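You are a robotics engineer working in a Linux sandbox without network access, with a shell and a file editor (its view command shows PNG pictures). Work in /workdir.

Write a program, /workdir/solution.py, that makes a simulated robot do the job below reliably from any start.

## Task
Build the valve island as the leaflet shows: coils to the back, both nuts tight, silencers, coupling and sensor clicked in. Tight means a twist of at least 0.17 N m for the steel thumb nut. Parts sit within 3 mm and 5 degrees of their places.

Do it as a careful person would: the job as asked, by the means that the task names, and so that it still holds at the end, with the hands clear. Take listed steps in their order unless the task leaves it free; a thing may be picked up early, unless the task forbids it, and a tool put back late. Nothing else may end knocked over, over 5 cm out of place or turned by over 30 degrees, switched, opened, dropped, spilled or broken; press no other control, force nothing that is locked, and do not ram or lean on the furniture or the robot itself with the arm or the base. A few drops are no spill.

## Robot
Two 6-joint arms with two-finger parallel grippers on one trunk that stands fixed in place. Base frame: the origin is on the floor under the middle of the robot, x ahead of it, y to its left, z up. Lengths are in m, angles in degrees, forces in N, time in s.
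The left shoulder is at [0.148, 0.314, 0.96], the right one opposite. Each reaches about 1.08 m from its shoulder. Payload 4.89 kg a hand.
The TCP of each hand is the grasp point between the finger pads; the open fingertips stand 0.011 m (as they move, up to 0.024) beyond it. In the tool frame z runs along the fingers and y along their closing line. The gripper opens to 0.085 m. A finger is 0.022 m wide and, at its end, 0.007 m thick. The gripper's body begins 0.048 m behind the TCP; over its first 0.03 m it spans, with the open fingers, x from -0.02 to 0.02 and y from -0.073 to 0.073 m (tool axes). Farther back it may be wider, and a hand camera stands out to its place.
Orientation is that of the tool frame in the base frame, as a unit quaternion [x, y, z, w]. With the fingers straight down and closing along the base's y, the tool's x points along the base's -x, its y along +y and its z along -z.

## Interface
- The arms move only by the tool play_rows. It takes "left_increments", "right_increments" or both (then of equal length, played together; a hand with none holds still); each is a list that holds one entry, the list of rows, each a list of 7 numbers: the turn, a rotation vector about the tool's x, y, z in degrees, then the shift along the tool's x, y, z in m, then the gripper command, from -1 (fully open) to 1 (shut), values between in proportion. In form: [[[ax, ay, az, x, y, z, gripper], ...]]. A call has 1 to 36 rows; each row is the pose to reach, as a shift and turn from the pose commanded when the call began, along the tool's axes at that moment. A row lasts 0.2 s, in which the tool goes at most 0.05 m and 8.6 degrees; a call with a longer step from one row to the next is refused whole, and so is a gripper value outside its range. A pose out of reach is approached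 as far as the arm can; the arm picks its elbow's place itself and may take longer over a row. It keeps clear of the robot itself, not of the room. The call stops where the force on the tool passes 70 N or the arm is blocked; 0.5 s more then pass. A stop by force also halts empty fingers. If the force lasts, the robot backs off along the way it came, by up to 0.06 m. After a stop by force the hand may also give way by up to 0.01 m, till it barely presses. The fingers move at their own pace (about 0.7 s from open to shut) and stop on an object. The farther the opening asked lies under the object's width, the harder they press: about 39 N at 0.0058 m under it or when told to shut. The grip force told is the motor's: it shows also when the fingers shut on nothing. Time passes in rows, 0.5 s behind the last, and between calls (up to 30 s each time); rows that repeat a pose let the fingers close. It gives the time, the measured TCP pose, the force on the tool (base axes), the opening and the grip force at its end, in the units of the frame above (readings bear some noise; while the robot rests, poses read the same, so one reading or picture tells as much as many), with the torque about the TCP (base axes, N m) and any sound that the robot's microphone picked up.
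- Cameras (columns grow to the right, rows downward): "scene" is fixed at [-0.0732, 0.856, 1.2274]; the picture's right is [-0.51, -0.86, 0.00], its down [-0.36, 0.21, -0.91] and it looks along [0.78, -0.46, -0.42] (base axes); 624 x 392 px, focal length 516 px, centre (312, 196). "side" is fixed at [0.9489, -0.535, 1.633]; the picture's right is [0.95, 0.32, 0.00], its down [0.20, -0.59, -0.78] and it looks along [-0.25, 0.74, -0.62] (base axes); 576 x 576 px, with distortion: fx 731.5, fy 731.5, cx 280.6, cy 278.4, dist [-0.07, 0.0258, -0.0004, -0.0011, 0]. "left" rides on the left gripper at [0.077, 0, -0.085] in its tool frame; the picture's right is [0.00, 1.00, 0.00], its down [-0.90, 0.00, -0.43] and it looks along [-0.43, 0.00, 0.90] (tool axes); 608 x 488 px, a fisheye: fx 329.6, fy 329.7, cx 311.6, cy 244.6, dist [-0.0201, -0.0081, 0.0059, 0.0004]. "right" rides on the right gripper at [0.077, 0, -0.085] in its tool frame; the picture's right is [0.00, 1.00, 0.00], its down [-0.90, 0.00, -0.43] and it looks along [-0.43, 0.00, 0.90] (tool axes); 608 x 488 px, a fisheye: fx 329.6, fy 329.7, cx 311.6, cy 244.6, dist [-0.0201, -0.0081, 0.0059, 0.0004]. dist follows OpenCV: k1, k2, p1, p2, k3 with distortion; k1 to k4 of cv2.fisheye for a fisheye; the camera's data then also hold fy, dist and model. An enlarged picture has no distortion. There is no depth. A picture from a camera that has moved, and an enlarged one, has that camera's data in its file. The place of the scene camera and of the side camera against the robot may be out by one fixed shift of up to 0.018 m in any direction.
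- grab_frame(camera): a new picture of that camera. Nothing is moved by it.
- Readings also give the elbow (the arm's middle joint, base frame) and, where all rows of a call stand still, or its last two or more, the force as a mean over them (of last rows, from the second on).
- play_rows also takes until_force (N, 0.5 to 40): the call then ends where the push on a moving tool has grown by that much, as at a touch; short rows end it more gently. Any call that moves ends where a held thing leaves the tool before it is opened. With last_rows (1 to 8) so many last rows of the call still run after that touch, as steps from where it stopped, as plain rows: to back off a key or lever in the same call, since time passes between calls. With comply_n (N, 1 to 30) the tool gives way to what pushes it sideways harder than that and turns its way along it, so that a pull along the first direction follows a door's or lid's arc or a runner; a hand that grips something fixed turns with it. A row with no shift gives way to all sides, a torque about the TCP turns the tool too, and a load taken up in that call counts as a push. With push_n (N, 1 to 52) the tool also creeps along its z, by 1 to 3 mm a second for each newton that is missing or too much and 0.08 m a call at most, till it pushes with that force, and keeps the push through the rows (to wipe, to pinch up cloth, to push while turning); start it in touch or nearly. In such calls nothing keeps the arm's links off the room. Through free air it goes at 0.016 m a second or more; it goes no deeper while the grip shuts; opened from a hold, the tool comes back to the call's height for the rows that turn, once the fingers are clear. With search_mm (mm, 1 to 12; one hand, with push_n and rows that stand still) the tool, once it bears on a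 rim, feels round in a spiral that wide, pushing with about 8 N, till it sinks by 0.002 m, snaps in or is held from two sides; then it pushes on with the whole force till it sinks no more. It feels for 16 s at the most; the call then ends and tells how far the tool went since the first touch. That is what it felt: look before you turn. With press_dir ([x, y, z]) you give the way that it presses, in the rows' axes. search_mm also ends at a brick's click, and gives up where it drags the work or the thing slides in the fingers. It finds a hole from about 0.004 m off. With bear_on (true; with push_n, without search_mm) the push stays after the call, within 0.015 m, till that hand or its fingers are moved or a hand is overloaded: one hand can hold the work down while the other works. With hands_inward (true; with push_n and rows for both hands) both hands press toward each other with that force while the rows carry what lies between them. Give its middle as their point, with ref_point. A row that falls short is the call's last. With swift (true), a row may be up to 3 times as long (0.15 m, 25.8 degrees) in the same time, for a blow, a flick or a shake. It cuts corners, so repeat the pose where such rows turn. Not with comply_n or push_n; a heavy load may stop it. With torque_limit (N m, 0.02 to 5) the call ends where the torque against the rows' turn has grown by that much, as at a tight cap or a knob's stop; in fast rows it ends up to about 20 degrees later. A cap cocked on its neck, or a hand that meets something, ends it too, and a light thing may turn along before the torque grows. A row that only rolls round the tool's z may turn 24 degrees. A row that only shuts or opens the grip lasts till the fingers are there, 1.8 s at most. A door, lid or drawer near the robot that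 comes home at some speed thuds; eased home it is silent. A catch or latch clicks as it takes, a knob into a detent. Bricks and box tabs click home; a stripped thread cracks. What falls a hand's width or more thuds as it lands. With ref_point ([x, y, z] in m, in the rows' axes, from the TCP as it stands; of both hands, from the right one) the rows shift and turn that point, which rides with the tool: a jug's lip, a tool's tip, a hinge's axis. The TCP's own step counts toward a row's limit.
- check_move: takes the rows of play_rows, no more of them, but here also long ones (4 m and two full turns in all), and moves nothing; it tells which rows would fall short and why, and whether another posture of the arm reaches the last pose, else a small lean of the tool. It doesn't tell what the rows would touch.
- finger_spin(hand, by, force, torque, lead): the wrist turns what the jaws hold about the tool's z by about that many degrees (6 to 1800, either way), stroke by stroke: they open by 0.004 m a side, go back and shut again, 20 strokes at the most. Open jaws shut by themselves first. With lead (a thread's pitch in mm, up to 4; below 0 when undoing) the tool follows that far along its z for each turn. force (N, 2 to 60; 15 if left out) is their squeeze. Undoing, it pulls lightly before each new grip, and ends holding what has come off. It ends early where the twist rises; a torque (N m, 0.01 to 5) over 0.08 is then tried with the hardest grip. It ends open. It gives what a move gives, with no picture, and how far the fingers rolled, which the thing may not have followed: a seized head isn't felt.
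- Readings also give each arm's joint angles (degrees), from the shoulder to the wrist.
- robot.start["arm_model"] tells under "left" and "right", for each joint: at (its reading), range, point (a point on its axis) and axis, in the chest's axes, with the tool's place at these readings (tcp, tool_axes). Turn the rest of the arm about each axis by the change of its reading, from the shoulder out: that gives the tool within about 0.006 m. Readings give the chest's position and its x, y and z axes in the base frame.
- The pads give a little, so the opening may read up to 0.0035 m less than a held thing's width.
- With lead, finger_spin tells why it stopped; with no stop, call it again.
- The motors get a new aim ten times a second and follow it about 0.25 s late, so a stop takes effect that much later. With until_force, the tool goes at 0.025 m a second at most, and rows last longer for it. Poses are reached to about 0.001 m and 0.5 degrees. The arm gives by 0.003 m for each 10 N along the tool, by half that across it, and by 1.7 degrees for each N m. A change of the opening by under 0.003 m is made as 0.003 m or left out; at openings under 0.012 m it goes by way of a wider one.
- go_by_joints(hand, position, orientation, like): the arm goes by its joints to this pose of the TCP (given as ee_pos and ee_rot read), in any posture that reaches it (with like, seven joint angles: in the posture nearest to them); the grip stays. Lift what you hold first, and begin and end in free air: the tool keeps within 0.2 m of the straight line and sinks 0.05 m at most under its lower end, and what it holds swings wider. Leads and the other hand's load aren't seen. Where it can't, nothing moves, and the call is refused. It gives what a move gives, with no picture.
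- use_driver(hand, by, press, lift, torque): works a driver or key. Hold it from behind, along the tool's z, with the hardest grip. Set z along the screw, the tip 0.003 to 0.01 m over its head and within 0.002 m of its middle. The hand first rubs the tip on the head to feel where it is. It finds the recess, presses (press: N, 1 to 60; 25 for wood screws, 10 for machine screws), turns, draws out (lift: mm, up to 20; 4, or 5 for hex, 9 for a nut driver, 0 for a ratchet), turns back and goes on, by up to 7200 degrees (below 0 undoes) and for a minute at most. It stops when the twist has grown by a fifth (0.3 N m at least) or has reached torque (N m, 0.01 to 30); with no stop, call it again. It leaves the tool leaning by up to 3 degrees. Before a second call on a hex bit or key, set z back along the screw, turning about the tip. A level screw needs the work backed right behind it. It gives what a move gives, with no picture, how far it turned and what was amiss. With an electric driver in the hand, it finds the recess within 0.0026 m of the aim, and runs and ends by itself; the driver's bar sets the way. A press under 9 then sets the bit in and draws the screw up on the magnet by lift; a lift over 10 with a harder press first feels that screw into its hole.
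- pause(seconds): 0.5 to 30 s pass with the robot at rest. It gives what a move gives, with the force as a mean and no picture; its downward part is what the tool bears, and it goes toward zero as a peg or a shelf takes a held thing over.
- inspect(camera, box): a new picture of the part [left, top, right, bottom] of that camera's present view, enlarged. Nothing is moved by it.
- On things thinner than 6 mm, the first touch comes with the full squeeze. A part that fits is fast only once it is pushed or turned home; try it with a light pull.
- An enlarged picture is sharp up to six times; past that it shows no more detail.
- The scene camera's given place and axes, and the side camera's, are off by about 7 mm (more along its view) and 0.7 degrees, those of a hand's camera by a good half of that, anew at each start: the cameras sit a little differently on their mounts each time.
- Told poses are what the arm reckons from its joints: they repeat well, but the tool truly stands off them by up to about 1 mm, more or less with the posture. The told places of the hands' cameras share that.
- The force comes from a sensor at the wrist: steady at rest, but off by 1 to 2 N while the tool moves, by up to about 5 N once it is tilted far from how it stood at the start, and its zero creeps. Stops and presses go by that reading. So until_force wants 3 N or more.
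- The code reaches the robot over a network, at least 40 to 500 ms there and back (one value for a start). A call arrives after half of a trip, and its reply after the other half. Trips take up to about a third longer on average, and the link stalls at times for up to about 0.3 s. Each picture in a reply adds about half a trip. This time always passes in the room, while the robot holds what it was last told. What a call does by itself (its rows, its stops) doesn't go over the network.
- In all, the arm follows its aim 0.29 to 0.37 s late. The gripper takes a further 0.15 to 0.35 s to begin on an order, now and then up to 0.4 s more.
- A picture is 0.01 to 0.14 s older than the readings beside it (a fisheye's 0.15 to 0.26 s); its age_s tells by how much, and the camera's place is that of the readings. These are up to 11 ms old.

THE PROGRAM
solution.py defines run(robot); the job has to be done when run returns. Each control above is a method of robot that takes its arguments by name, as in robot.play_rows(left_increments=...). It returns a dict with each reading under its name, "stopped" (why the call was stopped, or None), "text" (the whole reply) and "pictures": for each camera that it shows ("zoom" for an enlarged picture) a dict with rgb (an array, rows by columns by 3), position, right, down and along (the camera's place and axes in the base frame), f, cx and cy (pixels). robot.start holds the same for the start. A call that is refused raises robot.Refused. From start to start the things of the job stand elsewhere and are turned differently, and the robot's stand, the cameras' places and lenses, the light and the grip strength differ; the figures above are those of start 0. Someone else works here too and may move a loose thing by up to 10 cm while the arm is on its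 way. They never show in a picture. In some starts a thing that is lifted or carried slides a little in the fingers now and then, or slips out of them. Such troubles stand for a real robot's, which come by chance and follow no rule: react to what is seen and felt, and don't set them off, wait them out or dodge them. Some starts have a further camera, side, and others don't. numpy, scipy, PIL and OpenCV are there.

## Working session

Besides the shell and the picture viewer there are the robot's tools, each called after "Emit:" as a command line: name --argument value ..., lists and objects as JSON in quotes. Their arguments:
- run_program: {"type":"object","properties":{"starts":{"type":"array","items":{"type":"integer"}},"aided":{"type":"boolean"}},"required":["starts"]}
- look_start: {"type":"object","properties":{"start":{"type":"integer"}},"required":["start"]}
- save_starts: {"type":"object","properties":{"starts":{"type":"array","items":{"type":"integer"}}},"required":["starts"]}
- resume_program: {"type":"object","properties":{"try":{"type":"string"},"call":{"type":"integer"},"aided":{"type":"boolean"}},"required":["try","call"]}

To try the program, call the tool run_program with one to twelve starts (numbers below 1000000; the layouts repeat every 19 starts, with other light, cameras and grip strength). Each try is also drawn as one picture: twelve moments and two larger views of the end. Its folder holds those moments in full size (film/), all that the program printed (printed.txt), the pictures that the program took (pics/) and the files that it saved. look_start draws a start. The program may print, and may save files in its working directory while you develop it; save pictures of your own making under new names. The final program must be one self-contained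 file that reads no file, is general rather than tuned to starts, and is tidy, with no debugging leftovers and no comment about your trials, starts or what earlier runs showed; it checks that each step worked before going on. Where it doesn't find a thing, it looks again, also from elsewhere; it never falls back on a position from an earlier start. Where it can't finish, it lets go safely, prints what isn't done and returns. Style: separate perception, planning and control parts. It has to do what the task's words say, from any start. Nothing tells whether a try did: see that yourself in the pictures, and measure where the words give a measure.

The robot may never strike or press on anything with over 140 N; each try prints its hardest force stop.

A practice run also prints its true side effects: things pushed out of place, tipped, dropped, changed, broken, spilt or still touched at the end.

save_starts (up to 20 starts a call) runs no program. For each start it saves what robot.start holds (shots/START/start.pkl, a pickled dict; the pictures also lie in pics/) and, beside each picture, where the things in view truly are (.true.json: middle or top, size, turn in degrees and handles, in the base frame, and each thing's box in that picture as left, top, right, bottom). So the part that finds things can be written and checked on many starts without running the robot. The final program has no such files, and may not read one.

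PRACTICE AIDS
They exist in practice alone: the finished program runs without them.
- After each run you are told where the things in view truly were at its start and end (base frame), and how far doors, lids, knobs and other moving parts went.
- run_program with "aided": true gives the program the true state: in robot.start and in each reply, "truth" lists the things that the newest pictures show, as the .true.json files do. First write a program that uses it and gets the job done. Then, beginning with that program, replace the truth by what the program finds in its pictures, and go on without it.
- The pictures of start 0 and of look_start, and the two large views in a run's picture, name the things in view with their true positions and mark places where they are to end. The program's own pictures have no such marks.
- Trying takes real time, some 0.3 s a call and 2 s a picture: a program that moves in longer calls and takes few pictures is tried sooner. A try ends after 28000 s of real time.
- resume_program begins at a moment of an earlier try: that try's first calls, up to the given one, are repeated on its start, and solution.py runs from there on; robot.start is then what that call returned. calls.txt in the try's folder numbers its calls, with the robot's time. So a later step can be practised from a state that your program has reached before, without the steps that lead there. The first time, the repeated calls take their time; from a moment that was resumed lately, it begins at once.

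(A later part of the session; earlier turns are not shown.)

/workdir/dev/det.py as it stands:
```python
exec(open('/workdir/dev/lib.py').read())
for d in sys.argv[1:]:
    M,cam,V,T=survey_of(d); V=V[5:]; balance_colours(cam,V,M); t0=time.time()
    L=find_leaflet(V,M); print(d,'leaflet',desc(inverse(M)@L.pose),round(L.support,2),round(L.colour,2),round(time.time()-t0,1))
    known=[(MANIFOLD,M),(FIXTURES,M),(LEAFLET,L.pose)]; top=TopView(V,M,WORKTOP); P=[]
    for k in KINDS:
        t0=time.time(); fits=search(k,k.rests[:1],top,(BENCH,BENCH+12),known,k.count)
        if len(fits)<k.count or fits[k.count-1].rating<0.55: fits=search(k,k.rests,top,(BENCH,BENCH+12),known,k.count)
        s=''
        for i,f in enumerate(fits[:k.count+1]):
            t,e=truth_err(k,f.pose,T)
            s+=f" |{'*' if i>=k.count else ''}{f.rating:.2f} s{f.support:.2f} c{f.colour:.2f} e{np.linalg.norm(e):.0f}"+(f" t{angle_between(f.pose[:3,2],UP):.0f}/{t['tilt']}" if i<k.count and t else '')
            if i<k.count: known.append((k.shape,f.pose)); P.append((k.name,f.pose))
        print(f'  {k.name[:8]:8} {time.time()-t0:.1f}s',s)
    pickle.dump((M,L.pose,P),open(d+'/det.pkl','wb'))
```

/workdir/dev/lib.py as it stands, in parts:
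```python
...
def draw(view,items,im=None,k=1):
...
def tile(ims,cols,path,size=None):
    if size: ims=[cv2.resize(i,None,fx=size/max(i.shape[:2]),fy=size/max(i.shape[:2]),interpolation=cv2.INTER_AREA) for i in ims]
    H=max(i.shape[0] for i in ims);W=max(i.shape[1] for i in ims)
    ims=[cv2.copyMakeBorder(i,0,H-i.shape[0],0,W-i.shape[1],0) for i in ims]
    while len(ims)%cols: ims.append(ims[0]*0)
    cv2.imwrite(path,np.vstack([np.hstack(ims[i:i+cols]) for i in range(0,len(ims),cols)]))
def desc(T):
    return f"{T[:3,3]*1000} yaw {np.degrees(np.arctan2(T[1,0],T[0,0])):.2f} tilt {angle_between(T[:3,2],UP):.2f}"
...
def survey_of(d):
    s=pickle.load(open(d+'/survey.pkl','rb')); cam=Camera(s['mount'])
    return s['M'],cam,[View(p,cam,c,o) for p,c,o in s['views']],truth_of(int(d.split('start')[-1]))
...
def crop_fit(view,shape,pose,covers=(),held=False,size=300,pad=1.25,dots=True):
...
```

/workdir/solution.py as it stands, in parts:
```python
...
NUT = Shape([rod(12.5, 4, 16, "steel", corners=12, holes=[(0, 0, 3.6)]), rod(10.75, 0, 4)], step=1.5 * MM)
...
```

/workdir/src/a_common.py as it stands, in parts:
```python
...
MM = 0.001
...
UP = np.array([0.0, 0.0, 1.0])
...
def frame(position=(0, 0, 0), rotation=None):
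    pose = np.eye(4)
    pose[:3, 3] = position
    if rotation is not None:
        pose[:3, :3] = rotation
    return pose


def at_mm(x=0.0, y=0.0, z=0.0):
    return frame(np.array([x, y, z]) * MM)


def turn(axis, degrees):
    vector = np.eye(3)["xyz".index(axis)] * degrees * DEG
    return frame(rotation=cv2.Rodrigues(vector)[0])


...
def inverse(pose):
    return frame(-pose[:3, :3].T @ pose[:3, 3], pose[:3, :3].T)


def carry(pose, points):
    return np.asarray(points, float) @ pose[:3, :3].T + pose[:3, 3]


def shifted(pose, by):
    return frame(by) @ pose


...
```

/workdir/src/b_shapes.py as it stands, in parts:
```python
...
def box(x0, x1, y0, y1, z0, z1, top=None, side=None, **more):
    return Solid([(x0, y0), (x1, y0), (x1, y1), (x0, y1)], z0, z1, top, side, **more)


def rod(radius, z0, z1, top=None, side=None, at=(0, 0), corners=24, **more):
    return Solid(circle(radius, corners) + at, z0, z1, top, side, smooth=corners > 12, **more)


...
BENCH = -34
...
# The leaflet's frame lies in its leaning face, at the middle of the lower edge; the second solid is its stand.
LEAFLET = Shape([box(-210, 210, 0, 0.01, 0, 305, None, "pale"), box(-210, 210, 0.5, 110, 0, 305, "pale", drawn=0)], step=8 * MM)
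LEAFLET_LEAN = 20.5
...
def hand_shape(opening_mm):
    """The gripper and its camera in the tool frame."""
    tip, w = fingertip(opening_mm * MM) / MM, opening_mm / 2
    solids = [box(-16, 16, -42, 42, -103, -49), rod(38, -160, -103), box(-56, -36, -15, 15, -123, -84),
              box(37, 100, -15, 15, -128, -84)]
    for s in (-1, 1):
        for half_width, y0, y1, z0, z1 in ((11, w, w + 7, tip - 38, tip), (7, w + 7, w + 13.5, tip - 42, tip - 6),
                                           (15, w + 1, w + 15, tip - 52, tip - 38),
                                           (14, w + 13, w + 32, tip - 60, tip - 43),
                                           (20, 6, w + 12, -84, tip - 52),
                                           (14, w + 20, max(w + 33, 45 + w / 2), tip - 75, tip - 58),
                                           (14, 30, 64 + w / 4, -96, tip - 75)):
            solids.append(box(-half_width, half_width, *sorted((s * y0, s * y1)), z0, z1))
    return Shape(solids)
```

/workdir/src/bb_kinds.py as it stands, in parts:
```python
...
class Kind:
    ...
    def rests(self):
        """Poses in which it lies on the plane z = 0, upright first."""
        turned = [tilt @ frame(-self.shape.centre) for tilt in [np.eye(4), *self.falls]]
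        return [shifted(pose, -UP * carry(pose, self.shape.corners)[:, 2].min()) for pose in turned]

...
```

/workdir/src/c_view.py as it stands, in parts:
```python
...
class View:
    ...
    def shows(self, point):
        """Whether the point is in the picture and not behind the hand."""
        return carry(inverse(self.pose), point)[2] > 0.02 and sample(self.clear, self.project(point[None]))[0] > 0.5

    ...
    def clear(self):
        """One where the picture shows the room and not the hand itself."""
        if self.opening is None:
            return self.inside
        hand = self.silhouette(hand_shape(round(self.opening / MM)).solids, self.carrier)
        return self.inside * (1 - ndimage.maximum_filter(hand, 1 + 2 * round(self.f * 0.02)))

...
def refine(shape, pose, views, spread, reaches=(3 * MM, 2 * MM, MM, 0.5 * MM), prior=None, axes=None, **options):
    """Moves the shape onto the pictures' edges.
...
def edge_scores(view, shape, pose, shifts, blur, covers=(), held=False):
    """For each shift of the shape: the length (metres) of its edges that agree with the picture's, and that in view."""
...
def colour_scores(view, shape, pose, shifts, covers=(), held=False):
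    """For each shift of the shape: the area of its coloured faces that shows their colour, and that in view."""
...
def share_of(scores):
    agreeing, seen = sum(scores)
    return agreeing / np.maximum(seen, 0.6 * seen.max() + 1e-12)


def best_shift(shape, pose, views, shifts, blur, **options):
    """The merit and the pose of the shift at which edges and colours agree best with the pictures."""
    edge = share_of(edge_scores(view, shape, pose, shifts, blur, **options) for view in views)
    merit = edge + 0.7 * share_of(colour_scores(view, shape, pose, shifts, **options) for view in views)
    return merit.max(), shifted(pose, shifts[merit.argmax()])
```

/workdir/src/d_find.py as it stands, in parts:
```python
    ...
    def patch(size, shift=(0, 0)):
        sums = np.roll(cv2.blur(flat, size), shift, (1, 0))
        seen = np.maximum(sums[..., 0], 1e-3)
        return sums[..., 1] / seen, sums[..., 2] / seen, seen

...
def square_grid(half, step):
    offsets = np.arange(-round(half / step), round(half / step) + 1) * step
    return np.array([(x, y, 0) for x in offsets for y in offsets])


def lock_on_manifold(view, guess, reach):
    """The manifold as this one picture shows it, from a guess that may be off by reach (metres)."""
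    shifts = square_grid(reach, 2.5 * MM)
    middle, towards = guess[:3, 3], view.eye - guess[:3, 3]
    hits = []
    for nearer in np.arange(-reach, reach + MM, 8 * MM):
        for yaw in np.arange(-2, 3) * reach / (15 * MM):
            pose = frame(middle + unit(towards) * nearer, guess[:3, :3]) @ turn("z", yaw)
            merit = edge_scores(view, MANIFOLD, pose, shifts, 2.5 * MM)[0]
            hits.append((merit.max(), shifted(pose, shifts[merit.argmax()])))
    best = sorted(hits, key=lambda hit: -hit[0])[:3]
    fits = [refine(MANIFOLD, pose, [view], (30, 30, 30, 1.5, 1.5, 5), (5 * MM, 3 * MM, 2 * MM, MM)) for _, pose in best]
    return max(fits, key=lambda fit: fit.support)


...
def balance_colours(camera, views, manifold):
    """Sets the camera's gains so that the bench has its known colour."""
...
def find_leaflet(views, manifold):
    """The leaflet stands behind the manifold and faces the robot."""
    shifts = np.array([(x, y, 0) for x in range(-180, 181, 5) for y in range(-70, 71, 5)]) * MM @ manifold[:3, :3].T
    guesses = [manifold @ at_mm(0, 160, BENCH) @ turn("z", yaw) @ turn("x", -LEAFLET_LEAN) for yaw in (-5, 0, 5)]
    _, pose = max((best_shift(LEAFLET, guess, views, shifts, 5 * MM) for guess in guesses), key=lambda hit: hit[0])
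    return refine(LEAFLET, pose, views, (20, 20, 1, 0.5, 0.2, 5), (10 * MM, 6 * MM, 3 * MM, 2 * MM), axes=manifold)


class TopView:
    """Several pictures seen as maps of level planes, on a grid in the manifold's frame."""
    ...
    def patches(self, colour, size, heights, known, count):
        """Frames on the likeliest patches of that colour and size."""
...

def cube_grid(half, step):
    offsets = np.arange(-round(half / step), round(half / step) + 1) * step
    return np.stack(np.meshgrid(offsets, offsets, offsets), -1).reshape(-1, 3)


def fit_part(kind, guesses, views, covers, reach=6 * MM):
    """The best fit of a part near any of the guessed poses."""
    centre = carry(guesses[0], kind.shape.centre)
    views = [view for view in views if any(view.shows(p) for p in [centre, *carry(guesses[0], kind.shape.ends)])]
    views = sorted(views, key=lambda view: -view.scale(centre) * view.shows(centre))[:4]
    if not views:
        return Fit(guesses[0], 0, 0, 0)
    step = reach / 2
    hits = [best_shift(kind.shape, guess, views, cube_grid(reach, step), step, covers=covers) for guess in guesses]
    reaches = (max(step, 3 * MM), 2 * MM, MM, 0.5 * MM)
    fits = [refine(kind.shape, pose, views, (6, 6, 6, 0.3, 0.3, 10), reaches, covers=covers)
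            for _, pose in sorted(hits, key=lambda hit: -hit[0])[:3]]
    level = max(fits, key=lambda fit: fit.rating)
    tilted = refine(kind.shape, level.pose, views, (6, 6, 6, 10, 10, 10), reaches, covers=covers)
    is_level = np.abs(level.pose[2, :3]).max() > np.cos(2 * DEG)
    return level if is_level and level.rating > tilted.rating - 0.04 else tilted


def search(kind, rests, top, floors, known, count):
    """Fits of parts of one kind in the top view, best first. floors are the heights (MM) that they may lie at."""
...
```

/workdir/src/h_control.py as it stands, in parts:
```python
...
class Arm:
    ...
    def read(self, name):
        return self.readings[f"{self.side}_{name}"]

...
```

View /tmp/a.png

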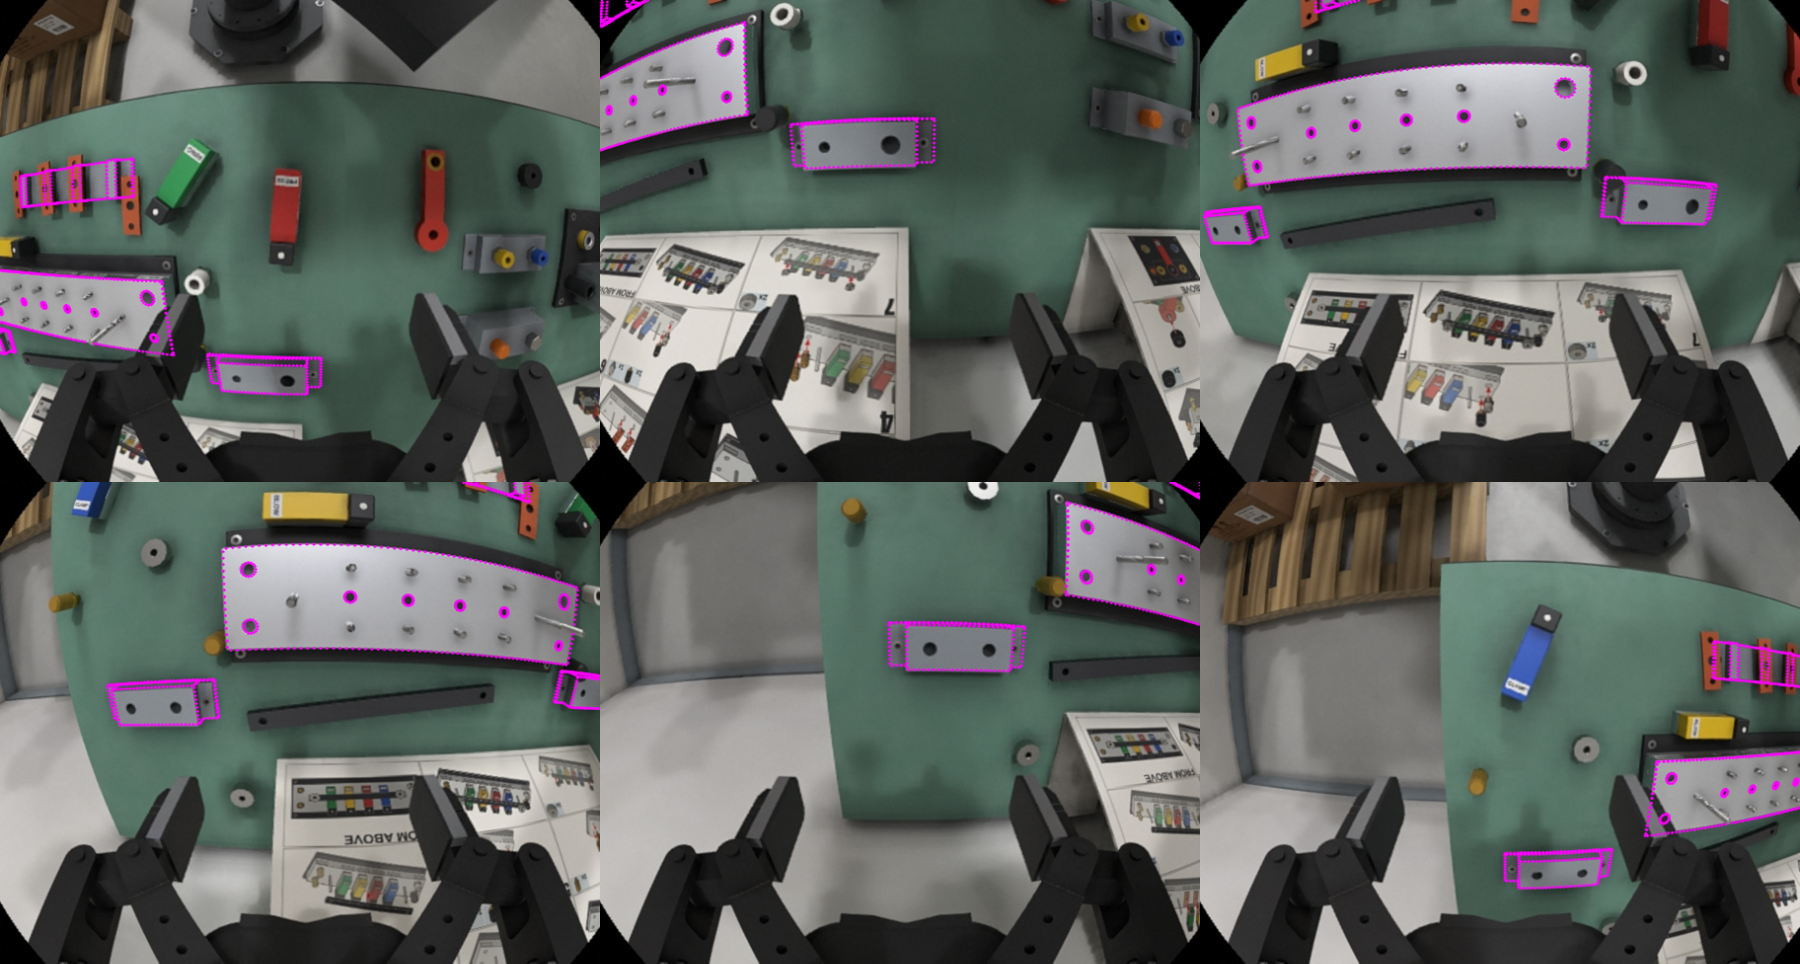

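```bash
cd /workdir && python3 - <<'E'
s=open('src/d_find.py').read()
old=s[s.index("    guesses = [manifold @ at_mm(0, 160, BENCH)"):s.index("    return refine(LEAFLET")]
s=s.replace(old,'''    hits = []
    for yaw in (-4, 0, 4):
        guess = manifold @ at_mm(0, 160, BENCH) @ turn("z", yaw) @ turn("x", -LEAFLET_LEAN)
        merit = sum(edge_scores(view, LEAFLET, guess, shifts, 5 * MM)[0] for view in views)
        merit *= share_of(colour_scores(view, LEAFLET, guess, shifts) for view in views)
        hits.append((merit.max(), shifted(guess, shifts[merit.argmax()])))
    _, pose = max(hits, key=lambda hit: hit[0])
''')
open('src/d_find.py','w').write(s)
s=open('src/b_shapes.py').read()
s=s.replace('''box(-210, 210, 0.5, 110, 0, 305, "pale", drawn=0)], step=8 * MM)''','''box(-210, 210, 0.5, 110, 0, 305, "pale", drawn=0)], step=14 * MM)''')
open('src/b_shapes.py','w').write(s)
E
cat > dev/filt.py <<'E'
import sys,re
for l in sys.stdin:
    if l.startswith('runs'): print(l.strip()); continue
    parts=l.split('|')[1:]; bad=False
    for p in parts:
        r=float(p.strip('*').split()[0]); e=float(re.search(r' e(\S+)',p).group(1)); m=re.search(r't(\d+)/(\d+)',p)
        if p[0]=='*': bad|= r>0.5
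        else: bad|= r<0.6 or not e<4 or bool(m and abs(int(m.group(1))-int(m.group(2)))>4)
    if bad or not parts: print(l.rstrip())
E
(python3 dev/det.py runs/008_start19* > /tmp/o1.txt & python3 dev/det.py runs/008_start20* runs/007_start{1,4,6,9} > /tmp/o2.txt; wait); cat /tmp/o1.txt /tmp/o2.txt | python3 dev/filt.py
```

```text
runs/008_start190 leaflet [-12.82 152.41 -32.19] yaw -0.36 tilt 20.72 0.88 0.88 2.4
  blue val 0.8s  |0.55 s0.55 c0.75 e6 t7/0
  sensor   0.6s  |0.57 s0.66 c0.64 e3 t0/0 |*0.19 s0.20 c0.71 e178
runs/008_start192 leaflet [-18.64 150.82 -31.26] yaw 1.35 tilt 20.96 0.86 0.88 2.1
  blue val 1.3s  |0.86 s0.86 c0.88 e1 t6/0
  hold-dow 1.7s  |0.88 s0.88 c0.87 e1 t0/0 |*0.69 s0.71 c0.72 e46
  thumb nu 2.9s  |0.78 s0.78 c0.95 e0 t0/0 |0.30 s0.30 c0.96 e223 t101/0 |*0.30 s0.30 c0.92 e208
runs/008_start193 leaflet [-52.36 150.88 -31.86] yaw 1.89 tilt 20.90 0.88 0.88 2.0
runs/008_start195 leaflet [ 93.46  80.35 -33.9 ] yaw -1.21 tilt 20.57 0.37 0.71 1.9
  red valv 4.8s  |0.35 s0.35 c0.84 e37 t89/0 |*0.29 s0.29 c0.76 e8
  green va 7.4s  |0.48 s0.55 c0.65 e5 t3/0 |*0.48 s0.64 c0.55 e48
  gasket   4.6s  |0.94 s0.94 c0.97 e1 t6/4 |0.83 s0.83 c0.92 e3 t9/9 |0.32 s0.49 c0.46 e31 t14/0 |0.20 s0.30 c0.48 e22 t27/9 |*0.20 s0.37 c0.37 e28
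  hold-dow 4.6s  |0.11 s0.18 c0.44 e226 t8/0 |*0.09 s0.18 c0.35 e230
  sensor   0.3s  |0.58 s0.58 c0.83 e142 t0/0 |*0.13 s0.13 c0.74 e428
  thumb nu 2.3s  |0.76 s0.76 c0.99 e1 t0/0 |0.33 s0.33 c0.97 e156 t105/0 |*0.10 s0.10 c0.97 e150
runs/008_start197 leaflet [-183.62  158.49  -33.98] yaw 0.66 tilt 20.50 0.37 0.76 2.1
  blue val 1.5s
  yellow v 0.7s  |0.78 s0.78 c0.80 e5 t1/0 |*0.41 s0.49 c0.62 e352
  gasket   3.8s  |0.99 s0.99 c0.96 e1 t0/0 |0.90 s0.90 c0.95 e1 t8/8 |0.35 s0.46 c0.55 e22 t27/0 |0.30 s0.38 c0.58 e32 t9/0 |*0.10 s0.24 c0.27 e24
  hold-dow 4.0s  |0.11 s0.16 c0.51 e258 t0/0 |*0.11 s0.16 c0.49 e238
  silencer 0.4s  |0.84 s0.84 c0.92 e6 t0/0 |0.81 s0.81 c0.85 e14 t3/0 |*0.62 s0.62 c0.99 e12
  sensor   1.7s  |0.39 s0.39 c0.95 e202 t91/0 |*0.33 s0.33 c0.88 e253
  thumb nu 0.5s  |0.82 s0.82 c0.99 e1 t0/0 |0.79 s0.79 c0.97 e6 t0/0 |*0.04 s0.04 c0.89 e67
runs/008_start198 leaflet [ -0.95 125.85 -31.78] yaw 1.34 tilt 20.85 0.88 0.91 2.0
  blue val 11.6s  |0.45 s0.45 c0.76 e10 t90/0 |*0.40 s0.42 c0.71 e15
runs/008_start200 leaflet [-163.76  146.83  -33.99] yaw 1.16 tilt 20.50 0.34 0.82 2.3
  blue val 6.2s  |0.60 s0.60 c0.97 e18 t172/0 |*0.28 s0.34 c0.61 e13
  yellow v 0.8s  |0.63 s0.63 c0.90 e2 t5/0 |*0.06 s0.22 c0.15 e165
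  green va 3.6s  |0.51 s0.94 c0.40 e21 t93/0 |*0.23 s0.48 c0.31 e27
  gasket   3.2s  |0.62 s0.62 c0.95 e6 t17/10 |0.34 s0.44 c0.57 e35 t10/0 |0.29 s0.39 c0.55 e22 t25/0 |0.22 s0.39 c0.37 e24 t23/0 |*0.10 s0.21 c0.31 e34
  hold-dow 4.4s  |0.12 s0.21 c0.39 e217 t0/0 |*0.07 s0.07 c0.77 e274
  silencer 0.4s  |0.79 s0.79 c0.86 e8 t0/0 |0.76 s0.76 c0.89 e2 t0/0 |*0.55 s0.56 c0.74 e22
  sensor   1.4s  |0.69 s0.69 c0.94 e32 t180/0 |*0.58 s0.64 c0.68 e224
  thumb nu 2.1s  |0.70 s0.70 c0.99 e2 t0/0 |0.38 s0.48 c0.57 e586 t90/0 |*0.32 s0.32 c0.96 e111
runs/008_start201 leaflet [-48.48 146.85 -32.08] yaw 3.24 tilt 20.91 0.73 0.84 2.2
  sensor   1.7s  |0.54 s0.72 c0.54 e2 t0/0 |*0.33 s0.72 c0.29 e16
runs/008_start202 leaflet [-19.34 152.02 -31.98] yaw 2.97 tilt 20.80 0.63 0.89 2.1
  blue val 14.8s  |0.63 s0.63 c0.77 e6 t179/0 |*0.25 s0.38 c0.47 e22
runs/008_start203 leaflet [  0.39 153.61 -32.38] yaw 0.15 tilt 20.80 0.92 0.9 2.0
  green va 11.2s  |0.51 s0.59 c0.64 e3 t178/0 |*0.30 s0.42 c0.52 e20
runs/007_start1 leaflet [-30.75 153.66 -33.29] yaw -1.85 tilt 20.65 0.98 0.79 1.6
  yellow v 10.1s  |0.30 s0.33 c0.67 e6 t7/0 |*0.21 s0.40 c0.37 e25
  hold-dow 1.2s  |0.88 s0.88 c0.88 e1 t0/0 |*0.57 s0.57 c0.74 e337
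  sensor   1.0s  |0.66 s0.66 c0.83 e332 t90/0 |*0.20 s0.29 c0.50 e643
runs/007_start4 leaflet [172.65 155.   -34.12] yaw 0.50 tilt 20.45 0.7 0.83 1.5
  blue val 4.9s  |0.19 s0.32 c0.41 e13 t90/0 |*0.18 s0.36 c0.33 e11
  red valv 4.9s  |0.50 s0.50 c0.78 e116 t90/0 |*0.48 s0.48 c0.84 e52
  yellow v 0.7s  |0.82 s0.86 c0.71 e8 t0/0 |*0.08 s0.19 c0.25 e166
  gasket   1.8s  |1.00 s1.00 c0.99 e5 t0/0 |0.88 s0.88 c0.82 e1 t0/0 |0.82 s0.82 c0.95 e1 t0/5 |0.78 s0.78 c0.89 e1 t0/0
  hold-dow 1.2s  |0.80 s0.80 c0.76 e21 t0/0 |*0.64 s0.71 c0.66 e46
  silencer 0.4s  |0.86 s0.86 c0.83 e1 t0/0 |0.71 s0.75 c0.71 e17 t4/0 |*0.51 s0.67 c0.55 e181
  sensor   0.3s  |0.57 s0.57 c0.80 e89 t1/0 |*0.50 s0.62 c0.59 e412
  coupling 0.3s  |0.82 s0.82 c0.97 e7 t0/0 |*0.18 s0.23 c0.57 e473
  thumb nu 2.1s  |0.82 s0.82 c0.98 e1 t0/0 |0.24 s0.28 c0.63 e18 t90/0 |*0.23 s0.23 c0.96 e142
runs/007_start6 leaflet [  3.45 159.2  -32.25] yaw 1.18 tilt 20.75 0.96 0.86 1.3
  hold-dow 1.2s  |0.95 s0.95 c0.88 e1 t0/0 |*0.56 s0.62 c0.67 e351
runs/007_start9 leaflet [ 47.38 146.56 -33.73] yaw -2.43 tilt 20.56 0.87 0.96 1.3
  blue val 4.1s  |0.25 s0.60 c0.26 e145 t90/0 |*0.11 s0.43 c0.12 e159
```

```bash
cd /workdir && python3 - <<'E'
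exec(open('/workdir/dev/lib.py').read())
for d in ('runs/008_start190','runs/008_start195','runs/008_start200'):
    M,cam,V,T=survey_of(d); print(d,cam.mount[:3,3]*1000,V[6].clear.mean())
E
python3 - <<'E'
s=open('/workdir/src/b_shapes.py').read()
s=s.replace('''    """The gripper and its camera in the tool frame."""''','''    """The gripper in the tool frame; the first solid is its camera."""''')
s=s.replace('''    solids = [box(-16, 16, -42, 42, -103, -49), rod(38, -160, -103), box(-56, -36, -15, 15, -123, -84),
              box(37, 100, -15, 15, -128, -84)]''','''    solids = [box(37, 100, -15, 15, -128, -84), box(-16, 16, -42, 42, -103, -49), rod(38, -160, -103),
              box(-56, -36, -15, 15, -123, -84)]''')
open('/workdir/src/b_shapes.py','w').write(s)
s=open('/workdir/src/c_view.py').read()
s=s.replace("hand_shape(round(self.opening / MM)).solids,","hand_shape(round(self.opening / MM)).solids[1:],")
open('/workdir/src/c_view.py','w').write(s)
E
(python3 dev/det.py runs/008_start19* > /tmp/o1.txt & python3 dev/det.py runs/008_start20* runs/007_start{1,4,6,9} > /tmp/o2.txt; wait); cat /tmp/o1.txt /tmp/o2.txt | python3 dev/filt.py
```

```text
runs/008_start190 [ 74.7    0.13 -80.14] 0.71225196
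runs/008_start195 [ 78.64   1.36 -89.04] 0.3290822
runs/008_start200 [ 77.87   2.21 -90.05] 0.27698985
runs/008_start190 leaflet [-12.82 152.41 -32.19] yaw -0.36 tilt 20.72 0.88 0.88 2.1
  blue val 0.8s  |0.55 s0.55 c0.75 e6 t7/0
  sensor   0.5s  |0.57 s0.66 c0.64 e3 t0/0 |*0.19 s0.20 c0.71 e178
runs/008_start192 leaflet [-18.64 150.82 -31.26] yaw 1.35 tilt 20.96 0.86 0.88 1.9
  blue val 1.2s  |0.86 s0.86 c0.88 e1 t6/0
  hold-dow 1.6s  |0.88 s0.88 c0.87 e1 t0/0 |*0.69 s0.71 c0.72 e46
  thumb nu 2.8s  |0.78 s0.78 c0.95 e0 t0/0 |0.30 s0.30 c0.96 e223 t101/0 |*0.30 s0.30 c0.92 e208
runs/008_start193 leaflet [-52.36 150.88 -31.86] yaw 1.89 tilt 20.90 0.88 0.88 2.1
runs/008_start195 leaflet [-81.2  156.44 -33.15] yaw 0.30 tilt 20.58 0.86 0.91 2.0
  blue val 9.1s  |0.51 s0.56 c0.68 e6 t90/0 |*0.20 s0.43 c0.30 e35
  silencer 0.9s  |0.74 s0.74 c0.88 e1 t0/0 |0.73 s0.73 c0.83 e145 t5/0 |*0.72 s0.72 c0.84 e1
runs/008_start197 leaflet [-48.22 148.96 -30.97] yaw 2.24 tilt 20.98 0.9 0.89 2.0
  yellow v 1.7s  |0.77 s0.77 c0.87 e2 t5/0 |*0.12 s0.24 c0.32 e333
runs/008_start198 leaflet [ -0.95 125.85 -31.78] yaw 1.34 tilt 20.85 0.88 0.91 2.0
  blue val 11.7s  |0.45 s0.45 c0.76 e10 t90/0 |*0.40 s0.42 c0.71 e15
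runs/008_start200 leaflet [-44.26 149.93 -32.15] yaw 3.29 tilt 20.89 0.83 0.88 2.0
  yellow v 14.7s  |0.54 s0.55 c0.74 e8 t0/0 |*0.47 s0.53 c0.66 e20
  green va 6.3s  |0.51 s0.61 c0.61 e5 t179/0 |*0.29 s0.39 c0.54 e24
runs/008_start201 leaflet [-48.48 146.85 -32.08] yaw 3.24 tilt 20.91 0.73 0.84 2.1
  sensor   1.6s  |0.54 s0.72 c0.54 e2 t0/0 |*0.33 s0.72 c0.29 e16
runs/008_start202 leaflet [-19.34 152.02 -31.98] yaw 2.97 tilt 20.80 0.63 0.89 2.0
  blue val 14.0s  |0.63 s0.63 c0.77 e6 t179/0 |*0.25 s0.38 c0.47 e22
runs/008_start203 leaflet [  0.65 153.53 -32.29] yaw 0.07 tilt 20.79 0.83 0.91 2.0
  green va 10.4s  |0.51 s0.59 c0.63 e3 t178/0 |*0.30 s0.42 c0.52 e20
runs/007_start1 leaflet [-30.75 153.66 -33.29] yaw -1.85 tilt 20.65 0.98 0.79 1.5
  yellow v 9.8s  |0.30 s0.33 c0.67 e6 t7/0 |*0.21 s0.40 c0.37 e25
  hold-dow 1.2s  |0.88 s0.88 c0.88 e1 t0/0 |*0.57 s0.57 c0.74 e337
  sensor   0.9s  |0.66 s0.66 c0.83 e332 t90/0 |*0.20 s0.29 c0.50 e643
runs/007_start4 leaflet [ 24.35 154.05 -33.41] yaw 0.72 tilt 20.63 0.97 0.9 1.6
  red valv 6.6s  |0.50 s0.53 c0.70 e6 t90/0 |*0.48 s0.48 c0.91 e135
runs/007_start6 leaflet [  3.45 159.2  -32.25] yaw 1.18 tilt 20.75 0.96 0.86 1.5
  hold-dow 1.2s  |0.95 s0.95 c0.88 e1 t0/0 |*0.56 s0.62 c0.67 e351
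runs/007_start9 leaflet [ 47.44 146.27 -32.84] yaw -2.42 tilt 20.76 0.89 0.85 1.4
  green va 0.5s  |0.67 s0.67 c0.79 e4 t3/0
  hold-dow 1.3s  |0.95 s0.95 c0.86 e1 t0/0 |*0.53 s0.53 c0.98 e294
```

```bash
cd /workdir && python3 - <<'E'
s=open('src/d_find.py').read()
s=s.replace('''def cube_grid(half, step):
    offsets = np.arange(-round(half / step), round(half / step) + 1) * step
    return np.stack(np.meshgrid(offsets, offsets, offsets), -1).reshape(-1, 3)


def fit_part(kind, guesses, views, covers, reach=6 * MM):''','''def fit_part(kind, guesses, views, covers, reach=12 * MM):''')
s=s.replace('''    step = reach / 2
    hits = [best_shift(kind.shape, guess, views, cube_grid(reach, step), step, covers=covers) for guess in guesses]
''','''    step = reach / 4
    shifts = np.vstack([square_grid(reach, step) + UP * level * step for level in (-1.5, 0, 1.5)])
    hits = [best_shift(kind.shape, guess, views, shifts, step, covers=covers) for guess in guesses]
''')
open('src/d_find.py','w').write(s)
E
cat > dev/t6.py <<'E'
exec(open('/workdir/dev/lib.py').read())
K={k.name:k for k in KINDS}; ims=[]
for d,i in (('runs/008_start195',10),('runs/007_start1',11),('runs/008_start201',11)):
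    M,cam,V,T=survey_of(d); V=V[5:]; balance_colours(cam,V,M)
    M,L,P=pickle.load(open(d+'/det.pkl','rb')); n,p=P[i]; print(n,desc(inverse(M)@p))
    vs=[v for v in V if v.shows(carry(p,K[n].shape.centre))][:3]
    ims+=[crop_fit(v,K[n].shape,p,size=200,pad=2) for v in vs]+[np.zeros((200,200,3),np.uint8)]*(3-len(vs))
tile(ims,9,'/tmp/b.png'); a=cv2.imread('/tmp/b.png')
M,cam,V,T=survey_of('runs/008_start192'); V=V[5:]
ims=[(draw(v,[(NUT,frame([1.013,.51,.72]))])*(0.5+0.5*v.clear[...,None])).astype(np.uint8) for v in V[3:6]]
tile(ims,3,'/tmp/b.png',600); cv2.imwrite('/tmp/a.png',np.vstack([a,cv2.imread('/tmp/b.png')]))
E
python3 dev/t6.py; (python3 dev/det.py runs/008_start19{0,5,8} > /tmp/o1.txt & python3 dev/det.py runs/008_start20{0,2,3} runs/007_start{1,4} > /tmp/o2.txt; wait); cat /tmp/o1.txt /tmp/o2.txt | python3 dev/filt.py
```

```text
silencer [ 76.45 -72.86 -43.07] yaw 0.13 tilt 4.82
sensor [-226.13  313.04  -16.44] yaw -3.31 tilt 90.00
sensor [-364.94   75.16  -34.87] yaw 1.67 tilt 0.04
runs/008_start190 leaflet [-12.82 152.41 -32.19] yaw -0.36 tilt 20.72 0.88 0.88 2.1
  blue val 0.8s  |0.71 s0.71 c0.84 e3 t6/0
  sensor   0.6s  |0.57 s0.66 c0.64 e3 t0/0 |*0.27 s0.30 c0.67 e168
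runs/008_start195 leaflet [-81.2  156.44 -33.15] yaw 0.30 tilt 20.58 0.86 0.91 2.6
  blue val 12.0s  |0.53 s0.57 c0.69 e6 t92/0 |*0.20 s0.43 c0.30 e35
  silencer 0.9s  |0.77 s0.77 c0.82 e145 t4/0 |0.74 s0.74 c0.88 e1 t0/0 |*0.72 s0.72 c0.84 e1
runs/008_start198 leaflet [ -0.95 125.85 -31.78] yaw 1.34 tilt 20.85 0.88 0.91 2.1
  blue val 15.6s  |0.66 s0.66 c0.87 e6 t178/0 |*0.40 s0.42 c0.71 e15
  red valv 1.2s  |0.61 s0.61 c0.79 e7 t0/0 |*0.23 s0.38 c0.42 e180
  silencer 0.7s  |0.73 s0.73 c0.86 e2 t0/0 |0.69 s0.69 c0.83 e189 t3/0 |*0.67 s0.72 c0.69 e2
runs/008_start200 leaflet [-44.26 149.93 -32.15] yaw 3.29 tilt 20.89 0.83 0.88 2.2
  yellow v 17.8s  |0.52 s0.52 c0.78 e1 t0/0 |*0.47 s0.51 c0.69 e20
  green va 8.4s  |0.36 s0.47 c0.55 e5 t93/0 |*0.29 s0.41 c0.51 e19
runs/008_start202 leaflet [-19.34 152.02 -31.98] yaw 2.97 tilt 20.80 0.63 0.89 2.0
  hold-dow 1.7s  |0.77 s0.77 c0.93 e1 t0/0 |*0.56 s0.56 c0.78 e368
runs/008_start203 leaflet [  0.65 153.53 -32.29] yaw 0.07 tilt 20.79 0.83 0.91 2.2
  green va 13.2s  |0.51 s0.59 c0.63 e3 t178/0 |*0.20 s0.31 c0.46 e19
runs/007_start1 leaflet [-30.75 153.66 -33.29] yaw -1.85 tilt 20.65 0.98 0.79 1.5
  yellow v 1.5s  |0.55 s0.65 c0.62 e18 t8/0 |*0.08 s0.21 c0.22 e252
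  hold-dow 1.3s  |0.88 s0.88 c0.88 e1 t0/0 |*0.56 s0.57 c0.75 e344
  sensor   1.1s  |0.71 s0.93 c0.72 e303 t90/0 |*0.36 s0.42 c0.63 e371
runs/007_start4 leaflet [ 24.35 154.05 -33.41] yaw 0.72 tilt 20.63 0.97 0.9 1.7
  red valv 8.5s  |0.48 s0.48 c0.92 e135 t90/0 |*0.35 s0.43 c0.60 e20
```

View /tmp/a.png

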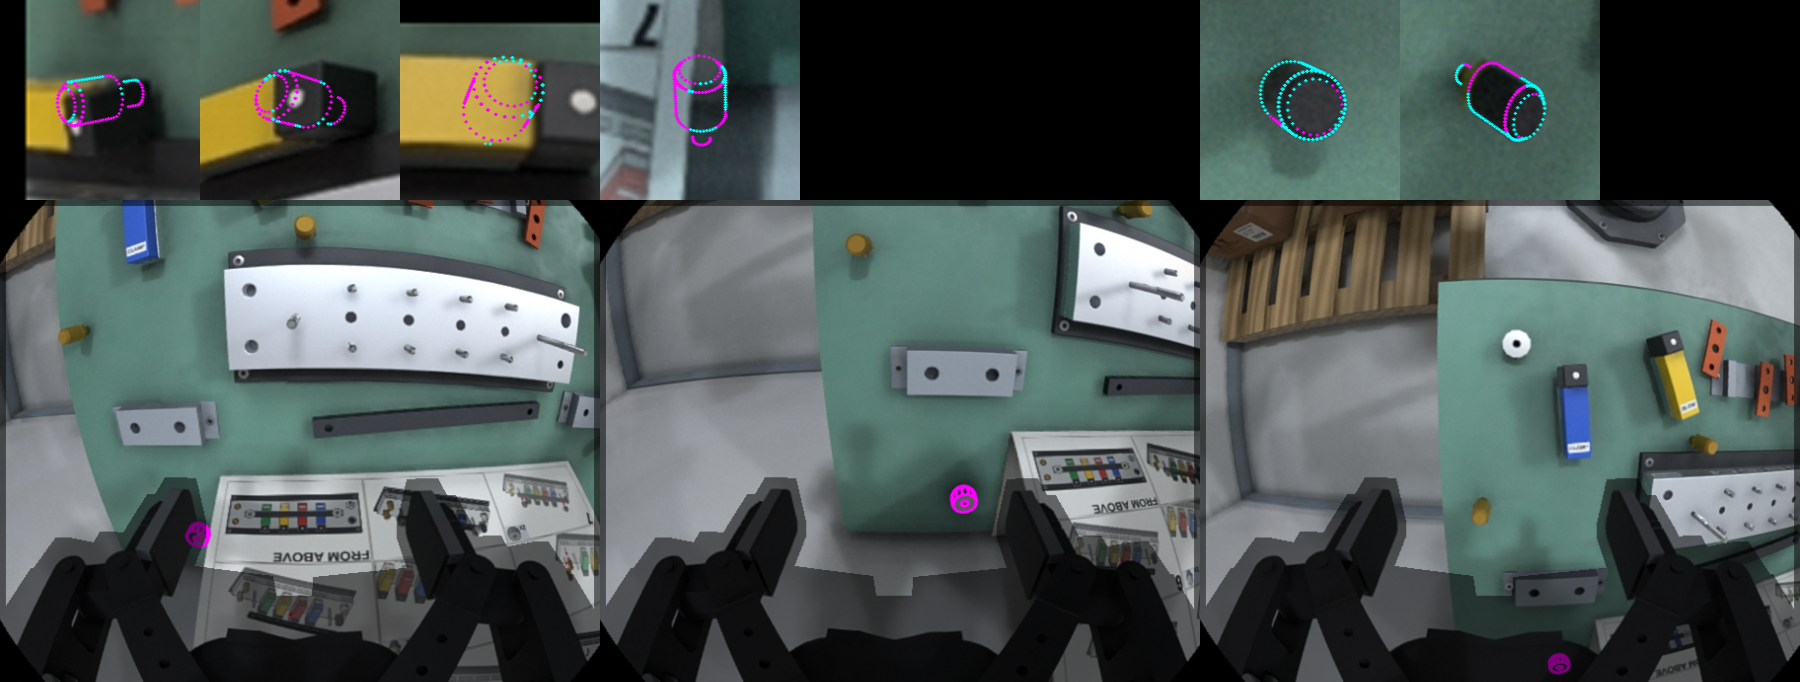

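```bash
cd /workdir && cat >> dev/lib.py <<'E'
def truth_pose(kind,t):
    R=turn('z',t['yaw']); return shifted(R,np.array(t['centre'])-carry(R,kind.shape.centre))
E
cat > dev/t6.py <<'E'
exec(open('/workdir/dev/lib.py').read())
K={k.name:k for k in KINDS}; ims=[]
for d,n in (('runs/008_start195','blue valve'),('runs/008_start200','green valve'),('runs/008_start203','green valve'),('runs/007_start4','red valve')):
    M,cam,V,T=survey_of(d); V=V[5:]; balance_colours(cam,V,M); k=K[n]
    p=truth_pose(k,[t for t in T if t['name']==n][0]); top=TopView(V,M,WORKTOP)
    mid,size=k.patch(k.rests[0]); hs=[round(f+mid[2]/MM)//4*4*MM for f in(BENCH,BENCH+12)]
    print(mid,size,[desc(inverse(p)@q) for q in top.patches(k.colour,size,hs,[],3)])
    f=fit_part(k,[p],V,[]); print('  ',f.rating,desc(inverse(p)@f.pose))
    vs=[v for v in V if v.shows(carry(p,K[n].shape.centre))][:3]
    ims+=[crop_fit(v,K[n].shape,p,size=250) for v in vs]+[np.zeros((250,250,3),np.uint8)]*(3-len(vs))
tile(ims,6,'/tmp/a.png')
E
python3 dev/t6.py
```

```text
[ 0.   -0.01  0.03] [0.02 0.06] ['[ 4.11  0.85 30.23] yaw -156.89 tilt 0.00']
   0.8267193202702388 [-1.45  0.04 -0.13] yaw -0.33 tilt 0.31
[ 0.   -0.01  0.03] [0.02 0.06] ['[ 5.74 10.39 30.29] yaw 151.17 tilt 0.00']
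   0.684858341695444 [-0.64  0.39 -0.28] yaw -0.83 tilt 0.14
[ 0.   -0.01  0.03] [0.02 0.06] ['[ 1.69  8.98 29.86] yaw 166.16 tilt 0.00']
   0.73685499458612 [ 0.17 -0.6  -0.87] yaw -0.54 tilt 0.15
[ 0.   -0.01  0.03] [0.02 0.06] ['[ 3.52  0.24 30.6 ] yaw 21.98 tilt 0.00', '[-109.1   -61.39   42.6 ] yaw 21.98 tilt 0.00', '[-107.18  -79.49   42.6 ] yaw 21.98 tilt 0.00']
   0.881730926126314 [-2.01 -0.28  0.51] yaw 0.64 tilt 2.78
```

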